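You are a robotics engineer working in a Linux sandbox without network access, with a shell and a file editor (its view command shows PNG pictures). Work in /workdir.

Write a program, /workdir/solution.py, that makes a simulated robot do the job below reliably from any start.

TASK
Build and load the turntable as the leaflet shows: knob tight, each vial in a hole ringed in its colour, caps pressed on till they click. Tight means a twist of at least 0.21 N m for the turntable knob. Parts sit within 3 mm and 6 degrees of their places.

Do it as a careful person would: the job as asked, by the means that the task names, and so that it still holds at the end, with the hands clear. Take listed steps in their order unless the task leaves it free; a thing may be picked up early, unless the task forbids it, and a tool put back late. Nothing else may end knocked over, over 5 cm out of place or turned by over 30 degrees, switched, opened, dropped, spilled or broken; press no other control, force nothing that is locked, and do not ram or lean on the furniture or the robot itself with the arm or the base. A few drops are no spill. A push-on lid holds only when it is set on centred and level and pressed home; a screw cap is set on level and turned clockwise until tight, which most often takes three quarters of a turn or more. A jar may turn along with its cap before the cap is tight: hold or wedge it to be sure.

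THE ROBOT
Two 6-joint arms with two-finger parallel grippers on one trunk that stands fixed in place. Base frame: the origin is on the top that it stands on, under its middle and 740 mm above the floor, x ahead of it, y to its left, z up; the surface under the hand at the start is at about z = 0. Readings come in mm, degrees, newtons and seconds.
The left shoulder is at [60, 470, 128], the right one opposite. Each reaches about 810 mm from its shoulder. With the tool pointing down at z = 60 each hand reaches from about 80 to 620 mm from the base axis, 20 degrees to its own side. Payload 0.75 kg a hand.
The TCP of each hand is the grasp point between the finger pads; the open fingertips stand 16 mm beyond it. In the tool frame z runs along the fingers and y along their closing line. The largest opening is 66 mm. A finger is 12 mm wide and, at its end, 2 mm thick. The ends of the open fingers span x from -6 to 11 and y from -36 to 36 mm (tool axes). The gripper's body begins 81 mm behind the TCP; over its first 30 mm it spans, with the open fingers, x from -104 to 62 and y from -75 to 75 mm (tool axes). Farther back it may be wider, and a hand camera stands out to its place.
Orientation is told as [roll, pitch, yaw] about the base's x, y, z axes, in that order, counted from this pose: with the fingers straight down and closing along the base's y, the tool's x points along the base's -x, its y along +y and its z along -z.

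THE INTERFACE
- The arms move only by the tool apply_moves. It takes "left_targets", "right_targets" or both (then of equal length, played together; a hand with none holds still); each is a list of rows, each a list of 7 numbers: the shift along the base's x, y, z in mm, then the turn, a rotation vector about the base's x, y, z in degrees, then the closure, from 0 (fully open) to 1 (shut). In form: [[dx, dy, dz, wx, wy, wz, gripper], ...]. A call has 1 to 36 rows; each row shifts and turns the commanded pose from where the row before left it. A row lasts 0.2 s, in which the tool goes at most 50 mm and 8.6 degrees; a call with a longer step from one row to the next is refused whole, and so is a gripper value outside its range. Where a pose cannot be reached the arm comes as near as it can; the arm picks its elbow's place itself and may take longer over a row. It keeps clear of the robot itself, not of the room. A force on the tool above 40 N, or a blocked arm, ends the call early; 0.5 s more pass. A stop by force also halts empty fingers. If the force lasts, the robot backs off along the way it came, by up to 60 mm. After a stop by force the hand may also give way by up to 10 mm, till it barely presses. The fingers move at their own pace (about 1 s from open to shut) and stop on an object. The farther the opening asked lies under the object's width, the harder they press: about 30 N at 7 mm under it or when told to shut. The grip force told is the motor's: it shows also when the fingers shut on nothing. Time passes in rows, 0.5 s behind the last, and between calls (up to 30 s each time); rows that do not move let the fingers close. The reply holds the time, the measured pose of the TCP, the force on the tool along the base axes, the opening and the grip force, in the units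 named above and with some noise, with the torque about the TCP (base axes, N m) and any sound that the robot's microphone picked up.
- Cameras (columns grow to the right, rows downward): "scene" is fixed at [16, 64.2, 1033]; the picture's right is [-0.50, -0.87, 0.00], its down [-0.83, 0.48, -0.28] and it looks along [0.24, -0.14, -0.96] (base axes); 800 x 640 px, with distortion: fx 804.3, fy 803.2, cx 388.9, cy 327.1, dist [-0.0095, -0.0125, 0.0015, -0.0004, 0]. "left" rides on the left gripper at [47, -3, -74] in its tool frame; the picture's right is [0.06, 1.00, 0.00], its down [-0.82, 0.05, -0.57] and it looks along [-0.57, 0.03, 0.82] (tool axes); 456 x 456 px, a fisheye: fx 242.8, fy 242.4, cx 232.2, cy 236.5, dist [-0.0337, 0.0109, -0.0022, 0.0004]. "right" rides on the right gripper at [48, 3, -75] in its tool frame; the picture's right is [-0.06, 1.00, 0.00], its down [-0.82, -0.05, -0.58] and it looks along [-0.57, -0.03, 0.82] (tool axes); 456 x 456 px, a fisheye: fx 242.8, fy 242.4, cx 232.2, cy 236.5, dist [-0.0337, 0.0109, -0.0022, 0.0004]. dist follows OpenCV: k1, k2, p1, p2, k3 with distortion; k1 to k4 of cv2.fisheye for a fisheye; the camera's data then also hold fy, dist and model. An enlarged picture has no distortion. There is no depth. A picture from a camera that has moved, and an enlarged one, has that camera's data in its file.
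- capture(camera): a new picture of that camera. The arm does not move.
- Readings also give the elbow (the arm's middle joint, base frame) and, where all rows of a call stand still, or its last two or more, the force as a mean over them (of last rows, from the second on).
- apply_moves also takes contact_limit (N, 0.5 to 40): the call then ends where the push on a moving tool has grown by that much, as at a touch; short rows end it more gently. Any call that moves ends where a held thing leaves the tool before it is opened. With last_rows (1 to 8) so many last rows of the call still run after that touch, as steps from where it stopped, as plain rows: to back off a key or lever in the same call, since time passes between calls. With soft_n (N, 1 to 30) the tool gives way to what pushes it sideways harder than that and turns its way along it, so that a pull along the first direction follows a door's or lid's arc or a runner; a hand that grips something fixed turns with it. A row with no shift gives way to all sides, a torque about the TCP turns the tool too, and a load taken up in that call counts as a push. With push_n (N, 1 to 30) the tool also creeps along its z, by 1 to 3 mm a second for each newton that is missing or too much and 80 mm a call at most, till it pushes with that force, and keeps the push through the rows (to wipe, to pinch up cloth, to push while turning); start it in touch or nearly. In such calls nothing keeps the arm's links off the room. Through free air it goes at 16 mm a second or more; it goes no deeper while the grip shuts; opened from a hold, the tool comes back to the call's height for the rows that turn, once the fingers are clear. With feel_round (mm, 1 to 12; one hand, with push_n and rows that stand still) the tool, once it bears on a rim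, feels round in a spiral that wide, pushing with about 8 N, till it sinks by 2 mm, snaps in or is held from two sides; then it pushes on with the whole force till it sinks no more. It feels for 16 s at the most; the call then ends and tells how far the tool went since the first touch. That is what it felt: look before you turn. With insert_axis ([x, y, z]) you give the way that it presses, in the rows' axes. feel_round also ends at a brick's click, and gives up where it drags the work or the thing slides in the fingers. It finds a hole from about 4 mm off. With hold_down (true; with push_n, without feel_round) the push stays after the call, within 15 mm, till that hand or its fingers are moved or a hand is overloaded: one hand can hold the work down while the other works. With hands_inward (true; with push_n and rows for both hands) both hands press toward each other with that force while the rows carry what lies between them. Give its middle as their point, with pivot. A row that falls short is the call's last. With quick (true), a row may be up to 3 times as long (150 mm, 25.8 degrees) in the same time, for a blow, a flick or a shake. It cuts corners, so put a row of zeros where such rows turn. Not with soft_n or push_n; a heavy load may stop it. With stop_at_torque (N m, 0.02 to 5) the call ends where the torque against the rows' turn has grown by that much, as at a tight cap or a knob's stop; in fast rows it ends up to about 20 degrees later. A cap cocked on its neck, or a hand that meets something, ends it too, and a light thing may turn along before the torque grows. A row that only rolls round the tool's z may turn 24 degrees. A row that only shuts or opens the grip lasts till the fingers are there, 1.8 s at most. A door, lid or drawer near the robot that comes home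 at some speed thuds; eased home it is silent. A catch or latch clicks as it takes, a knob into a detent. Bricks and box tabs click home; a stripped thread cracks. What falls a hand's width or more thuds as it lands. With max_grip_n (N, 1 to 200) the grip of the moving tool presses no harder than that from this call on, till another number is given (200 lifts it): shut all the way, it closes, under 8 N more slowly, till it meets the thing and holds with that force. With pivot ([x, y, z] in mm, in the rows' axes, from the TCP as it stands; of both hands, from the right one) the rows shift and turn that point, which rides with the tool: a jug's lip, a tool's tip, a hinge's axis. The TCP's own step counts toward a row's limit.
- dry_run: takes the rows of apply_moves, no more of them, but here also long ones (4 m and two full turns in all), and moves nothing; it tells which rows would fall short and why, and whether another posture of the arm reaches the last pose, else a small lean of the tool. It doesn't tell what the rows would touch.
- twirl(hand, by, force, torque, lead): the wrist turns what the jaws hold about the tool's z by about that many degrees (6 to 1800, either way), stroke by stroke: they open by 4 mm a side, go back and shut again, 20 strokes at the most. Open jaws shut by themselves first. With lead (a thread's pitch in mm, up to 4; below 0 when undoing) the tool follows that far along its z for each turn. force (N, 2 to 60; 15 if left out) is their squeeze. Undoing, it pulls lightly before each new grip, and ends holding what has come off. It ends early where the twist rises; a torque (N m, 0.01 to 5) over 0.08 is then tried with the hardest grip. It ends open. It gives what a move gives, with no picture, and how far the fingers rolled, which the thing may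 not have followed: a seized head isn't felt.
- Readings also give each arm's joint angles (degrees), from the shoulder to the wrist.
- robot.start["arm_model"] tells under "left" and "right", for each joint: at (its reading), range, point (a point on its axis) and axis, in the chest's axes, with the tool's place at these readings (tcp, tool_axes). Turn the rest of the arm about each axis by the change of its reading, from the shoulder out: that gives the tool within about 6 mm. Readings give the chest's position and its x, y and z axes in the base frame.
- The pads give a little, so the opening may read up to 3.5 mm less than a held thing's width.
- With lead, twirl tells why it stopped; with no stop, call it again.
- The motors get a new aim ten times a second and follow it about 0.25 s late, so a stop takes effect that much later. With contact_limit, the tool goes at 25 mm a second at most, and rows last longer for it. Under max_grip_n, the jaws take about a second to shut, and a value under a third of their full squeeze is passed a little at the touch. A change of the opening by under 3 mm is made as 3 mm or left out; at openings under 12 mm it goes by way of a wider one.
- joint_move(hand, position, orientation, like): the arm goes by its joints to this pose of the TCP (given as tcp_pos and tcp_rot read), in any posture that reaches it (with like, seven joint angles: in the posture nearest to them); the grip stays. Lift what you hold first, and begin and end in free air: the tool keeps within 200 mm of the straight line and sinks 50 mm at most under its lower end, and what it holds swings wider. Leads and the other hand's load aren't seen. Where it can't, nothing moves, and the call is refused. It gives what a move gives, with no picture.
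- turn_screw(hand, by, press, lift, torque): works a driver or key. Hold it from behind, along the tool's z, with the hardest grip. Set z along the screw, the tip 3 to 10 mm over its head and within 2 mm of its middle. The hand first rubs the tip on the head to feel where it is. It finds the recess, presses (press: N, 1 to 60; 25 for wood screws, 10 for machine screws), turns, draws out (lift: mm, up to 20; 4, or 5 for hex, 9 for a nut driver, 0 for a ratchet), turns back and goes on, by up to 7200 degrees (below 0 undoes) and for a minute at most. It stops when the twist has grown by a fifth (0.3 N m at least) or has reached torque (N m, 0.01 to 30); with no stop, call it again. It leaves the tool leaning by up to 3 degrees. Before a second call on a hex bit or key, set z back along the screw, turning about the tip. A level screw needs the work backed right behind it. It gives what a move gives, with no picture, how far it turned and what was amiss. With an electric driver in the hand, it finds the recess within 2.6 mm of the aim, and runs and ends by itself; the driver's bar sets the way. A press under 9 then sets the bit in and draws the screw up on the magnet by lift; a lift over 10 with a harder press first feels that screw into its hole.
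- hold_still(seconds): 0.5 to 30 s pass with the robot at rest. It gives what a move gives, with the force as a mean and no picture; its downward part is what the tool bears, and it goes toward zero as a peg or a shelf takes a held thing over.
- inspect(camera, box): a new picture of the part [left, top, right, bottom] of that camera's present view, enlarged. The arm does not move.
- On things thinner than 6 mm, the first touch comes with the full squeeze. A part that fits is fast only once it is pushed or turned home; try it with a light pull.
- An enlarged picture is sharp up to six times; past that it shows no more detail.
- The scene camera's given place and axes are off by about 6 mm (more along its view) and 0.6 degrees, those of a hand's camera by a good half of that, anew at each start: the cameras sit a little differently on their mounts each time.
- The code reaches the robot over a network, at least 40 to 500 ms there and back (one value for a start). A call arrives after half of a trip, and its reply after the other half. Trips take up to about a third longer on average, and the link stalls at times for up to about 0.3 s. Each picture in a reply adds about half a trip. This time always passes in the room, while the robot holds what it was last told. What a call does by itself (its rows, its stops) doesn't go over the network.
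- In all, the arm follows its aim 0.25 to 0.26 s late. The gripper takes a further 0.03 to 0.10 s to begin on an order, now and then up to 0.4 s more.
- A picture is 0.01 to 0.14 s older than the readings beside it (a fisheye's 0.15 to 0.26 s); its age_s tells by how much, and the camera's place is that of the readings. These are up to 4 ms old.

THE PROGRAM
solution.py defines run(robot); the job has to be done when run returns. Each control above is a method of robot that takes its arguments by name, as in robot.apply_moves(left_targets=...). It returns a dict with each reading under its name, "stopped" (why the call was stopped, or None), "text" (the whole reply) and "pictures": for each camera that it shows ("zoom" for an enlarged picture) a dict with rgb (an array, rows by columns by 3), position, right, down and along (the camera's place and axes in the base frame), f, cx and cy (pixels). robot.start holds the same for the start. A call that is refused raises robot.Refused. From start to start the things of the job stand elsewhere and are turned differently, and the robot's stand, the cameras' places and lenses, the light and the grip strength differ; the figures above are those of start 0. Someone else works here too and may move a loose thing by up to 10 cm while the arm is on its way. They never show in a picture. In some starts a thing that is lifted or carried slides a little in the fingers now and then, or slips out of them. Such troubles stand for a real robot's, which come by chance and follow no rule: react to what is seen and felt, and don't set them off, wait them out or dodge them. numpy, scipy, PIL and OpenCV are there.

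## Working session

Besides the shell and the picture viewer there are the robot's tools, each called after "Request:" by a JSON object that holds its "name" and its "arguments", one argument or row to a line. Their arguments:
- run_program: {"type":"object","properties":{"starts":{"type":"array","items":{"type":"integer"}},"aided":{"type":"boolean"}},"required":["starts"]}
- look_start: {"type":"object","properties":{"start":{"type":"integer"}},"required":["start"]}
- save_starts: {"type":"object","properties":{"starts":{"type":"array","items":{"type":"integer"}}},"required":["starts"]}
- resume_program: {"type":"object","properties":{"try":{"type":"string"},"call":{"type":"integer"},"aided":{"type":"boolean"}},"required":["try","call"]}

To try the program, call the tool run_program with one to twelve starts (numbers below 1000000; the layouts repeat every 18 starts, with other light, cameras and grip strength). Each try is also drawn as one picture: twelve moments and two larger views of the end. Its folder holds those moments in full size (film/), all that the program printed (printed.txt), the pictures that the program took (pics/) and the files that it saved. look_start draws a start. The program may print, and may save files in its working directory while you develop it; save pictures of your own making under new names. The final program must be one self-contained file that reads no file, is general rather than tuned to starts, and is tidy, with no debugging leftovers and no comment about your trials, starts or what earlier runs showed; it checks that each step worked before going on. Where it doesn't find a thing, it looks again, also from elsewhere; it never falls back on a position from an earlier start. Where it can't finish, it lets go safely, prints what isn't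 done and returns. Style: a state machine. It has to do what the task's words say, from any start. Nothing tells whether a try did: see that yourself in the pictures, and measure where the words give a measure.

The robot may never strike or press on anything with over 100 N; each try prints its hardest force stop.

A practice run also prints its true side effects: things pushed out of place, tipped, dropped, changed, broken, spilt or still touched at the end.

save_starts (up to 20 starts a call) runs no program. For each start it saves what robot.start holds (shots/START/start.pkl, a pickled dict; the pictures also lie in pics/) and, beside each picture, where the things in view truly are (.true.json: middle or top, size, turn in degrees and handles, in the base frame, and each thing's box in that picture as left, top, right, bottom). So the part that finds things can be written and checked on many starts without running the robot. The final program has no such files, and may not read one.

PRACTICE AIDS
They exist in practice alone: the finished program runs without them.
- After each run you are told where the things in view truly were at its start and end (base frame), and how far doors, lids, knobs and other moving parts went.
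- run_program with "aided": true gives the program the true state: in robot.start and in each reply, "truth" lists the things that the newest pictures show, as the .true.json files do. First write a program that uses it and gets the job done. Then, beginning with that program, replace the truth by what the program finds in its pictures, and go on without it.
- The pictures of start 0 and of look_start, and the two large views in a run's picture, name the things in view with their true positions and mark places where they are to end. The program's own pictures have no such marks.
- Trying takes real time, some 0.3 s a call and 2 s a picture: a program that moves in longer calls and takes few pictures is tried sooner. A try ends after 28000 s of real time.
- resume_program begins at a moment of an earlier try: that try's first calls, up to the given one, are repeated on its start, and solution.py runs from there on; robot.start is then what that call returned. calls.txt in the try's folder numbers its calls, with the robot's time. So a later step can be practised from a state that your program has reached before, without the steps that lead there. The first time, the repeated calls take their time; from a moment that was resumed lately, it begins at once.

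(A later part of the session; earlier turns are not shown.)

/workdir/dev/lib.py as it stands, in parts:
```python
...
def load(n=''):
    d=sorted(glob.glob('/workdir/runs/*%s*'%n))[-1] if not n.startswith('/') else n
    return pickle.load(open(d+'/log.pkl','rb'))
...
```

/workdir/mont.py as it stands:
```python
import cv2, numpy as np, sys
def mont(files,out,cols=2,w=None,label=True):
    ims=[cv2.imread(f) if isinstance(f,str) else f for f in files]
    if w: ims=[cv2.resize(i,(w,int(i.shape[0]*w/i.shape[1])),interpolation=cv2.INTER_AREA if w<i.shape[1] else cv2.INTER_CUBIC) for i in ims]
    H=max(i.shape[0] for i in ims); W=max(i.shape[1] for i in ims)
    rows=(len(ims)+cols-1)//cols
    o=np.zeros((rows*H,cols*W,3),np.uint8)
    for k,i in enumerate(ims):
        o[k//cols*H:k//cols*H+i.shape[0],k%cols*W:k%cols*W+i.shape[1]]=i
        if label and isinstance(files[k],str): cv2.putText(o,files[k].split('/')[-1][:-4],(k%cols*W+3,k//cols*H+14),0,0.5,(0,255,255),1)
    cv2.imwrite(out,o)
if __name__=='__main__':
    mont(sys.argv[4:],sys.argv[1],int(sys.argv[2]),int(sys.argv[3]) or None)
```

```bash
cd /workdir; sed -n 222,250p src/b_vision.py; cat dev/build.py dev/res.sh dev/e21.py dev/e22.py dev/t26.py; ls dev; cat dev/harness.py 2>/dev/null
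```

```text
                          flanks(10.3, 15, 30, colour, eye)])
    return shape


def corner_shape(side):
    """A lower corner of the leaflet; side: 1 for the left one, -1 for the right."""
    run, slope = np.linspace(8, 170, 28)[:, None], np.array([np.cos(LEAFLET_SLOPE), 0, np.sin(LEAFLET_SLOPE)])
    rows = np.vstack([edges(run * [0, -side, 0], EYE[1], -slope, 'light'),
                      edges(run * slope, slope, side * EYE[1], 'light')])
    return lambda eye: rows


SHAPES = dict(spacer=spacer_shape, knob=knob_shape, cap=cap_shape, **{c: vial_shape(c) for c in VIALS})


def whole_shape(kind, eye):
    """All the edges of a small part, also the faint ones, from any side."""
    if kind == 'cap':
        ends = ((4.55, 12.7, 'red'), (9.3, 12.7, 'plain'), (10.15, 0, 'plain'), (8.9, 0, 'plain'))
        return np.vstack([outline([(9.3, 12.7), (10.15, 12), (10.15, 0)], 'plain', eye, 32),
                          flanks(10.15, 2, 10, 'plain', eye, 6)] + [end_circle(*end, eye, 28) for end in ends])
    rows = [SHAPES[kind](eye)]
    if kind == 'knob':
        rows += [flanks(15.75, 6, 14, 'knob', eye, 6)]
    elif kind in VIALS:
        rows += [flanks(10, 3, 11, 'plain', eye, 6), flanks(7.3, 38, 44, 'plain', eye, 6)]
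    return np.vstack(rows)


import glob,sys
src=''.join(open(f).read().rstrip('\n')+'\n\n\n' for f in sorted(glob.glob('/workdir/src/[a-y]_*.py')))
if len(sys.argv)>1 and sys.argv[1]=='final':
    import re
    src=''.join(l for l in src.splitlines(True) if not l.lstrip().startswith('dbg('))
    open('/workdir/solution.py','w').write(src.rstrip('\n')+'\n')
else:
    open('/workdir/solution.py','w').write(src+''.join(open(f).read() for f in sys.argv[1:])+open('/workdir/dev/harness.py').read())
compile(open('/workdir/solution.py').read(),'solution.py','exec')
import subprocess; print(subprocess.run('python3 -m pyflakes /workdir/solution.py 2>&1 | grep -v "No module" | head',shell=True,capture_output=True,text=True).stdout,'built')
#!/bin/bash
# res.sh RUN CALL [extra.py]
cd /workdir; echo "RESUME='$(ls /workdir/runs/$1/snap/$2_*.pkl | tail -1)'" > dev/r.py; cat dev/r.py; python3 dev/build.py dev/r.py $3
def resumed(job,name):
    w=job.world; rng=np.random.default_rng(int(w.base.p[0]))
    for part in list(w.parts):
        if part.kind=='plate': continue
        try:
            spots=w.free_spots(part.kind,part.pose.p,part)
            for spot in spots[:30:3]:
                ways=plans(w,job.arms,part,spot)
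                if ways: break
            else: continue
            arm=ways[0].arm; job.take(ways[0],part)
            spin=job.best_spin(spot) or 0
            way=polar(40,rng.uniform(0,6.3))
            job.travel(arm,within_reach(arm,(spot@Pose(R=rot_z(spin))).raised(rng.uniform(45,130)).shifted(-way)@job.held.pose.inv))
            arm.closure=0.3; arm.follow(arm.line(within_reach(arm,arm.tool.shifted(2*way))),stride=30); job.held=None
            w.fixed.append([*spot.p[:2],15,30])
        except Trouble as t:
            print(t); job.held=None; job.active.grip(60); job.rise(job.active)
    w.fixed=w.fixed[:5]; w.parts=w.of_kind('plate')
    dbg('state','survey',job)
    job.sweep(TABLE); job.sweep(TABLE,60*DEG,130)
    job.scene()
def resumed(job,name):
    w=job.world; r=job.robot
    T={}
    x=r.hold_still(seconds=.5)
    for a in job.arms: a.read(x)
    job.parked=set(); job.scene(); job.sweep(TABLE,0,220)
    for n,k,x in _Proxy.log:
        for t in x.get('truth') or []: T[t['name'],tuple(t['centre'])]=t
    T=list(T.values())
    out=[]
    pick=[t for t in T if t['tilt']>5]+[[t for t in T if t['tilt']<5 and n in t['name']][0] for n in ('cap','spacer','vial')]+[t for t in T if t['tilt']<5 and 'knob' in t['name']]
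    pick.sort(key=lambda t:job.nearest(np.array(t['centre'])).side)
    for t in pick:
        p=np.array(t['centre'])+[3,0,0]; arm=job.nearest(p)
        for d,roll,lean,aside in ((170,0,0,(38,0)),(150,1.2,0,(90,50)),(90,-1,.5,(20,0))):
            try: v=job.look_at(arm,p,d,roll=roll,lean=lean,aside=aside)
            except Trouble: print(arm.stopped); continue
            if v is None: continue
            z=arm.zoom(v,p,75); e=[]
            for x in (v,z):
                dd=dict(x.__dict__); dd['camera']=(x.camera.p,x.camera.R); del dd['told']; dd['image']=x.image.astype(np.float16); e.append(dd)
            out.append((t,p,*e))
    _pk.dump(out,open('zooms.pkl','wb'))
from lib import *
np.set_printoptions(precision=1)
ims=[]
for t,p,v,z in zooms():
    k=kind_of(t); t0=time.time()
    H=list(search_hints(v,k)); G=[v.ground(h,p[2]) for h in H]
    d=[norm(g-p) for g in G]
    if not d or min(d)>12: print(k,t['tilt'],'NO HINT',len(H)); pt=p
    else: pt=G[np.argmin(d)]
    fits=[]
    for posture,yaw in [(0,0),(2,0)]+[(1,y) for y in around(20)]:
        f=fit_resting(z,k,posture,Pose(flat(z.ground(z.pixel(pt),middle_height(k,posture))),rot_z(yaw))); fits.append((f,posture))
    f,po=max(fits,key=lambda e:e[0].share)
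    rest=max([g.share for g,q in fits if (q!=po and not(k=='spacer' and q+po==2)) or (po==1 and abs(wrap((g.pose.yaw-f.pose.yaw)*(2 if k=='spacer' else 1)))>.5)])
    print(k,t['tilt'],'hints',len(H),'off %.1f'%norm(pt-p),'->',po*90,'%.2f'%f.share,f.count,'next %.2f'%rest,f.pose.p-flat(p),'yaw %.0f'%(f.pose.yaw/DEG),'%.1fs'%(time.time()-t0),'' if po*90==t['tilt'] or (k=='spacer' and po==2) else 'WRONG')
    if f.share<.75 or f.share-rest<.1: ims.append(overlay(z,[(resting_shape(k,po),f.pose)],1))
if ims: mont(ims[:12],'../v/a.png',4,380)
build.py
cal14.pkl
calls.py
collect.py
core0.py
drops.pkl
e1.py
e2.py
e20.py
e21.py
e22.py
e3.py
e4.py
e5.py
e6.py
e7.py
e8.py
e9.py
ed.py
final_v1.py
fits.py
harness.py
lib.py
m1.py
m2.py
m3.py
m4.py
mount008.pkl
obs008.pkl
pics.py
r.py
replay.py
res.sh
sh.py
t1.py
t10.py
t11.py
t12.py
t13.py
t14.py
t15.py
t16.py
t17.py
t18.py
t19.py
t2.py
t20.py
t21.py
t22.py
t23.py
t24.py
t25.py
t26.py
t27.py
t3.py
t4.py
t5.py
t6.py
t7.py
t8.py
t9.py
vis0.py
x1.py
x2.py

# ---- development harness (not part of the final program)
import pickle as _pk, traceback as _tb, time as _tm, sys as _sys, types as _ty, os as _os, io as _io
np.set_printoptions(precision=1,suppress=True,linewidth=220,floatmode='fixed')
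_DBG=[]
class _P(_pk.Pickler):
    def persistent_id(s,o):
        if isinstance(o,_Proxy): return 'robot'
        if isinstance(o,type) and globals().get(o.__name__) is o and o.__module__==Pose.__module__: return o.__name__
class _U(_pk.Unpickler):
    def persistent_load(s,n): return s.robot if n=='robot' else globals()[n]
def dbg(*a):
    if a[0]=='state':
        if not _Proxy.echo:
            _os.makedirs('snap',exist_ok=True); _P(open('snap/%d_%s.pkl'%(len(_Proxy.log)+_Proxy.first,a[1]),'wb')).dump(a[2])
        a=a[:2]
        if a[1] in('fetch','place','choose','fill','check_cap','press_cap','turn_knob','check_knob'): return
    _DBG.append('[%d] '%(len(_Proxy.log)+_Proxy.first)+' '.join(str(round(x,2)) if isinstance(x,float) else str(x) for x in a).replace('the force on the tool changed by as much as was asked','TOUCH').replace("; the commanded pose now lies on the row's line, as far along as the tool got",'').replace('; the commanded pose is now the measured one','').replace(' (left hand)','').replace(' (right hand)',''))
    if _Proxy.echo: print(_DBG[-1])
def _strip(r):
    r=dict(r); r['pictures']={k:{a:b for a,b in p.items() if a!='rgb'} for k,p in r.get('pictures',{}).items()}; return r
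class _Proxy:
    log=[]; echo=False; first=0
    def __init__(s,r): s._r=r; s.start=r.start; s.Refused=r.Refused
    def __getattr__(s,n):
        f=getattr(s._r,n)
        def g(**k):
            try: r=f(**k)
            except s.Refused as e:
                s.log.append((n,k,'REFUSED '+str(e))); raise
            s.log.append((n,k,_strip(r))); return r
        return g
_run=run
def run(robot):
    p=_Proxy(robot); t=_tm.time()
    try:
        if globals().get('RESUME'):
            u=_U(open(RESUME,'rb')); u.robot=p; job=u.load(); n,name=_os.path.basename(RESUME)[:-4].split('_',1); _Proxy.first=int(n)
            globals().get('resumed',lambda job,name:job.work(getattr(job,name)))(job,name)
        else: _run(p)
    except Exception: print(_tb.format_exc()[-900:])
    finally:
        if not _Proxy.echo:
            _pk.dump((robot.start,p.log),open('calls.pkl','wb')); open('dbg.txt','w').write('\n'.join(_DBG)+'\n')
        print('calls',len(p.log),'real %d'%(_tm.time()-t))
```

View /workdir/start0/pics/000_scene.png

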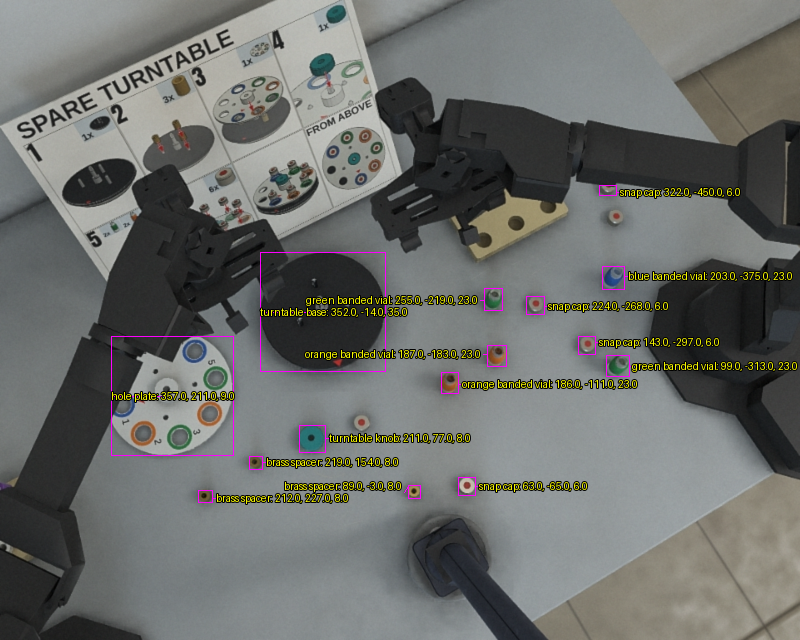

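```bash
cd /workdir; grep -h locate runs/025*/dbg.txt runs/023*/dbg.txt | awk '{k=$3; s=$(NF-1); a[k]=a[k]" "s} END{for(k in a) print k, a[k]}'; grep -h -B3 "slipped" runs/02[1-5]*/dbg.txt | cut -c1-170; cat dev/lib.py | head -60
```

```text
orange  1.0 0.98 0.95 1.0 0.89 0.86
spacer  0.82 0.78 0.83 0.98 0.98 0.25 0.26 0.22 0.81 0.85 0.94 0.85 0.91 0.89 0.92 1.0 0.78
cap  1.0 1.0 1.0 0.98 1.0 1.0 1.0 1.0 1.0 1.0 1.0 1.0 1.0 1.0 1.0 1.0 1.0 1.0
plate  0.94 0.87 0.95
knob  0.81 0.71 0.75
green  1.0 1.0 0.93 1.0 1.0 0.98
blue  0.98 0.96 0.97 1.0 1.0 1.0
[560] bear 12 [-1.0 -2.0  2.0]  [-0.7  1.1 13.0] 
[561] bear 17 [-1.9 -3.5 -0.0]  [-0.2 -0.5 15.7] 
[562] bear 22 [ -4.0  -8.0 -12.9]  [ 5.4  7.4 13.0] 
[562] TROUBLE the cap slipped out of the fingers  
--
[501] settle [ 1.3 -0.1 -0.4]
[502] settle [-0.8  0.5  0.3]
[503] gripped 19.2 33.1
[504] TROUBLE the cap slipped out of the fingers stopped in row 5: the held thing left the tool 
--
[87] settle [-1.0 -0.1 -3.3]
[88] settle [-0.5 -0.9 -2.3]
[89] gripped 12.6 23.4
[90] TROUBLE the spacer slipped out of the fingers stopped in row 6: the held thing left the tool 
import glob,pickle,sys,time
for f in sorted(glob.glob('/workdir/src/[a-y]_*.py')): exec(compile(open(f).read(),f,'exec'))
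np.set_printoptions(precision=2,suppress=True,linewidth=220,sign=' ',floatmode='fixed')
def load(n=''):
    d=sorted(glob.glob('/workdir/runs/*%s*'%n))[-1] if not n.startswith('/') else n
    return pickle.load(open(d+'/log.pkl','rb'))
def overlay(view,items=(),sc=2,mask=True):
    im=np.clip(view.image[...,::-1],0,255).astype(np.uint8)
    im=cv2.resize(im,None,fx=sc,fy=sc,interpolation=cv2.INTER_CUBIC)
    if mask:
        cs,_=cv2.findContours(cv2.resize(view.clear,None,fx=sc,fy=sc,interpolation=cv2.INTER_NEAREST),cv2.RETR_LIST,cv2.CHAIN_APPROX_SIMPLE); cv2.drawContours(im,cs,-1,(0,200,200),1)
    for shape,pose in items:
        rows=shape(pose.inv(view.camera.p)); fin=max(1.5,.5*view.scale(pose.p))
        t,n,seen,found=find_edges(view,rows,pose,fin); u=view.pixel(pose(rows[:,:3])); ok=found&(np.abs(((t-u)*n).sum(1))<.6*fin)
        for p,s,o in zip((u+.5)*sc-.5,seen,ok):
            if s: cv2.circle(im,(int(p[0]*16),int(p[1]*16)),20,(0,255,0) if o else (255,0,255),-1,cv2.LINE_AA,4)
    return im
sys.path.insert(0,'/workdir')
from mont import mont
import json
def loadpic(f):
    p=json.load(open(f+'.json')); p['rgb']=cv2.imread(f+'.png')[...,::-1].copy(); return p
def fits(pat='*'):
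    for f in sorted(glob.glob('/tmp/fits_%s.pkl'%pat)):
        for e in pickle.load(open(f,'rb')):
            v=View.__new__(View); v.__dict__.update(e['view']); v.image=v.image.astype(np.float32); v.camera=Pose(*v.camera)
            k=e['kind']; e.update(run=f[10:-4],view=v,guess=Pose(*e['guess']),fit=Pose(*e['fit']),shape=base_shape if k=='base' else plate_shape(e['colours'],k=='plate') if k in('plate','mounted') else SHAPES[k])
            yield e
def drops():
    for run,i,dd,T in pickle.load(open('/workdir/dev/drops.pkl','rb')):
        v=View.__new__(View); v.__dict__.update(dd); v.camera=Pose(*v.camera); yield run,i,v,T
def crop(v,p,half=36,size=216,text=''):
    c=v.pixel(p); im=np.clip(v.image[...,::-1]*(150/v.level),0,255).astype(np.uint8)
    cr=cv2.resize(cv2.getRectSubPix(im,(2*half,2*half),(float(c[0]),float(c[1]))),(size,size),interpolation=cv2.INTER_CUBIC)
    cv2.putText(cr,text,(2,14),0,.45,(0,255,255),1); return cr
def mkview(dd):
    v=View.__new__(View); v.__dict__.update(dd); v.camera=Pose(*v.camera); v.image=v.image.astype(np.float32); return v
def zooms():
    for f in sorted(glob.glob('/workdir/runs/*/zooms.pkl')):
        for t,p,v,z in pickle.load(open(f,'rb')): yield t,p,mkview(v),mkview(z)
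def kind_of(t): return [k for k in ('blue','green','orange','cap','spacer','knob','plate','base') if k in t['name']][0]
```

```bash
cd /workdir; ls runs | tr '\n' ' '; cat > dev/t28.py <<'E'
import pickle,glob,numpy as np
for f in sorted(glob.glob('/workdir/runs/*/calls.pkl')):
    try: s,L=pickle.load(open(f,'rb'))
    except Exception as e: print(f,e); continue
    tg={}; n=0; ev=[]
    for i,(name,k,r) in enumerate(L):
        if isinstance(r,str) or 't' not in r: continue
        for side in('left','right'):
            F=r.get(side+'_grasp_force',0); g=r.get(side+'_finger_gap',0)
            if F>15 and g>8:
                if side not in tg: tg[side]=(r['t'],np.array(r[side+'_tcp_pos'])); n+=1
            elif side in tg and 'left the tool' not in str(r['stopped']): del tg[side]
            if 'left the tool' in str(r['stopped']) and side in tg:
                ev.append((i,n,round(r['t']-tg[side][0],1),(np.array(r[side+'_tcp_pos'])-tg[side][1]).round(),r['stopped'][:18])); del tg[side]
    print(f.split('/')[3],len(L),n,ev)
E
python3 dev/t28.py
```

```text
002_start9 003_start9 004_start10 005_start14 006_start10 007_start10 008_start0 008_start10 008_start13 008_start17 008_start2 008_start6 009_start14 009_start4 009_start9 010_start14 010_start3 011_start3 012_start0 012_start3 013_start0 013_start3 014_start0 014_start3 015_start0 015_start3 016_start0 016_start3 017_start0 018_start0 019_start0 020_start0 021_start1 021_start12 021_start5 021_start7 022_start12 022_start14 022_start3 022_start5 023_start12 024_start11 024_start15 024_start16 024_start8 025_start11 025_start15 025_start16 025_start8 026_start8 027_start16 028_start8 029_start8 030_start16 009_start14 13 0 []
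009_start4 65 0 []
009_start9 63 0 []
010_start14 164 4 []
010_start3 149 4 []
011_start3 92 0 []
012_start0 156 4 []
012_start3 154 4 []
013_start0 138 4 [(137, 4, 5.2, array([ 28., -82., 131.]), 'stopped in row 9 (')]
013_start3 178 5 []
014_start0 66 0 []
014_start3 170 5 []
015_start0 100 1 []
015_start3 110 1 []
016_start0 175 5 []
016_start3 138 3 []
017_start0 86 1 []
018_start0 21 2 []
019_start0 88 9 []
020_start0 369 21 []
021_start1 612 26 []
021_start12 469 19 []
021_start5 678 24 []
021_start7 671 26 [(503, 23, 1.3, array([-0., -1., 43.]), 'stopped in row 5 (')]
022_start12 2162 42 []
022_start14 1089 25 []
022_start3 1089 28 []
022_start5 1135 25 []
023_start12 43 1 []
025_start11 215 4 [(89, 1, 1.7, array([ 0., -0., 45.]), 'stopped in row 6 ('), (163, 4, 5.4, array([  93., -257.,  145.]), 'stopped in row 8 (')]
025_start15 638 26 []
025_start16 597 25 []
025_start8 638 25 []
026_start8 259 16 []
027_start16 260 16 []
028_start8 47 0 []
029_start8 117 0 []
030_start16 117 0 []
```

```bash
cd /workdir; cat dev/ed.py; rm -rf bak/src_v2; cp -r src bak/src_v2; grep -n "open_gap\|release_gap\|holds(\|part_balls\|last_seen" src/*.py | cut -c1-150
```

```text
import os; os.chdir('/workdir')
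def sub(f,a,b):
    f='src/'+[x for x in os.listdir('src') if x.startswith(f)][0] if '/' not in f else f
    s=open(f).read(); assert s.count(a)==1,(f,a,s.count(a)); open(f,'w').write(s.replace(a,b))
def between(f,a,b,new):
    f='src/'+[x for x in os.listdir('src') if x.startswith(f)][0] if '/' not in f else f
    s=open(f).read(); i=s.index(a); j=s.index(b,i) if b else len(s); open(f,'w').write(s[:i]+new+s[j:])
src/e_world.py:42:def part_balls(kind):
src/e_world.py:58:        self.base = self.leaflet = self.colours = self.last_seen = None
src/e_world.py:128:        self.last_seen = flat(part.pose.p)
src/f_plan.py:19:def open_gap(kind):
src/f_plan.py:23:def release_gap(kind):
src/f_plan.py:59:        take = spins(world, arm, part.pose, hand, open_gap(kind), posts_here, HOVER)
src/f_plan.py:61:            put = spins(world, arm, goal, hand, release_gap(kind), posts_there, LEAVE)
src/f_plan.py:72:        costs = spins(world, arm, world.seat(slot), hand, release_gap(slot.kind), posts, LEAVE) + (lean / (20 * DEG)) ** 2
src/g_survey.py:21:            load = part_balls(self.held.kind)
src/h_skills.py:69:    def holds(self, arm, kind):
src/h_skills.py:82:        if np.isinf(stance_cost(self.world, arm, tool, open_gap(kind), self.world.posts(part), HOVER - 15)):
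src/h_skills.py:84:        arm.closure = 1 - open_gap(kind) / FULL_GAP
src/h_skills.py:90:        if not self.holds(arm, kind):
src/h_skills.py:101:        if not self.holds(self.held.arm, self.held.kind):
src/h_skills.py:198:        costs = spins(self.world, held.arm, goal, held.pose.inv, release_gap(held.kind), self.world.posts(slot), LEAVE)
src/h_skills.py:277:        arm.grip(release_gap(kind))
src/i_job.py:85:        dbg('search', self.searches, world.lacking(), world.last_seen)
src/i_job.py:91:        elif world.last_seen is not None:
src/i_job.py:92:            self.sweep(TABLE[norm(TABLE - world.last_seen) < 150], enough=lambda: not world.lacking())
src/i_job.py:256:        if held and not self.holds(arm, held.kind):
src/i_job.py:257:            self.world.last_seen, self.held, self.searches = flat(held.place.p), None, 0
```

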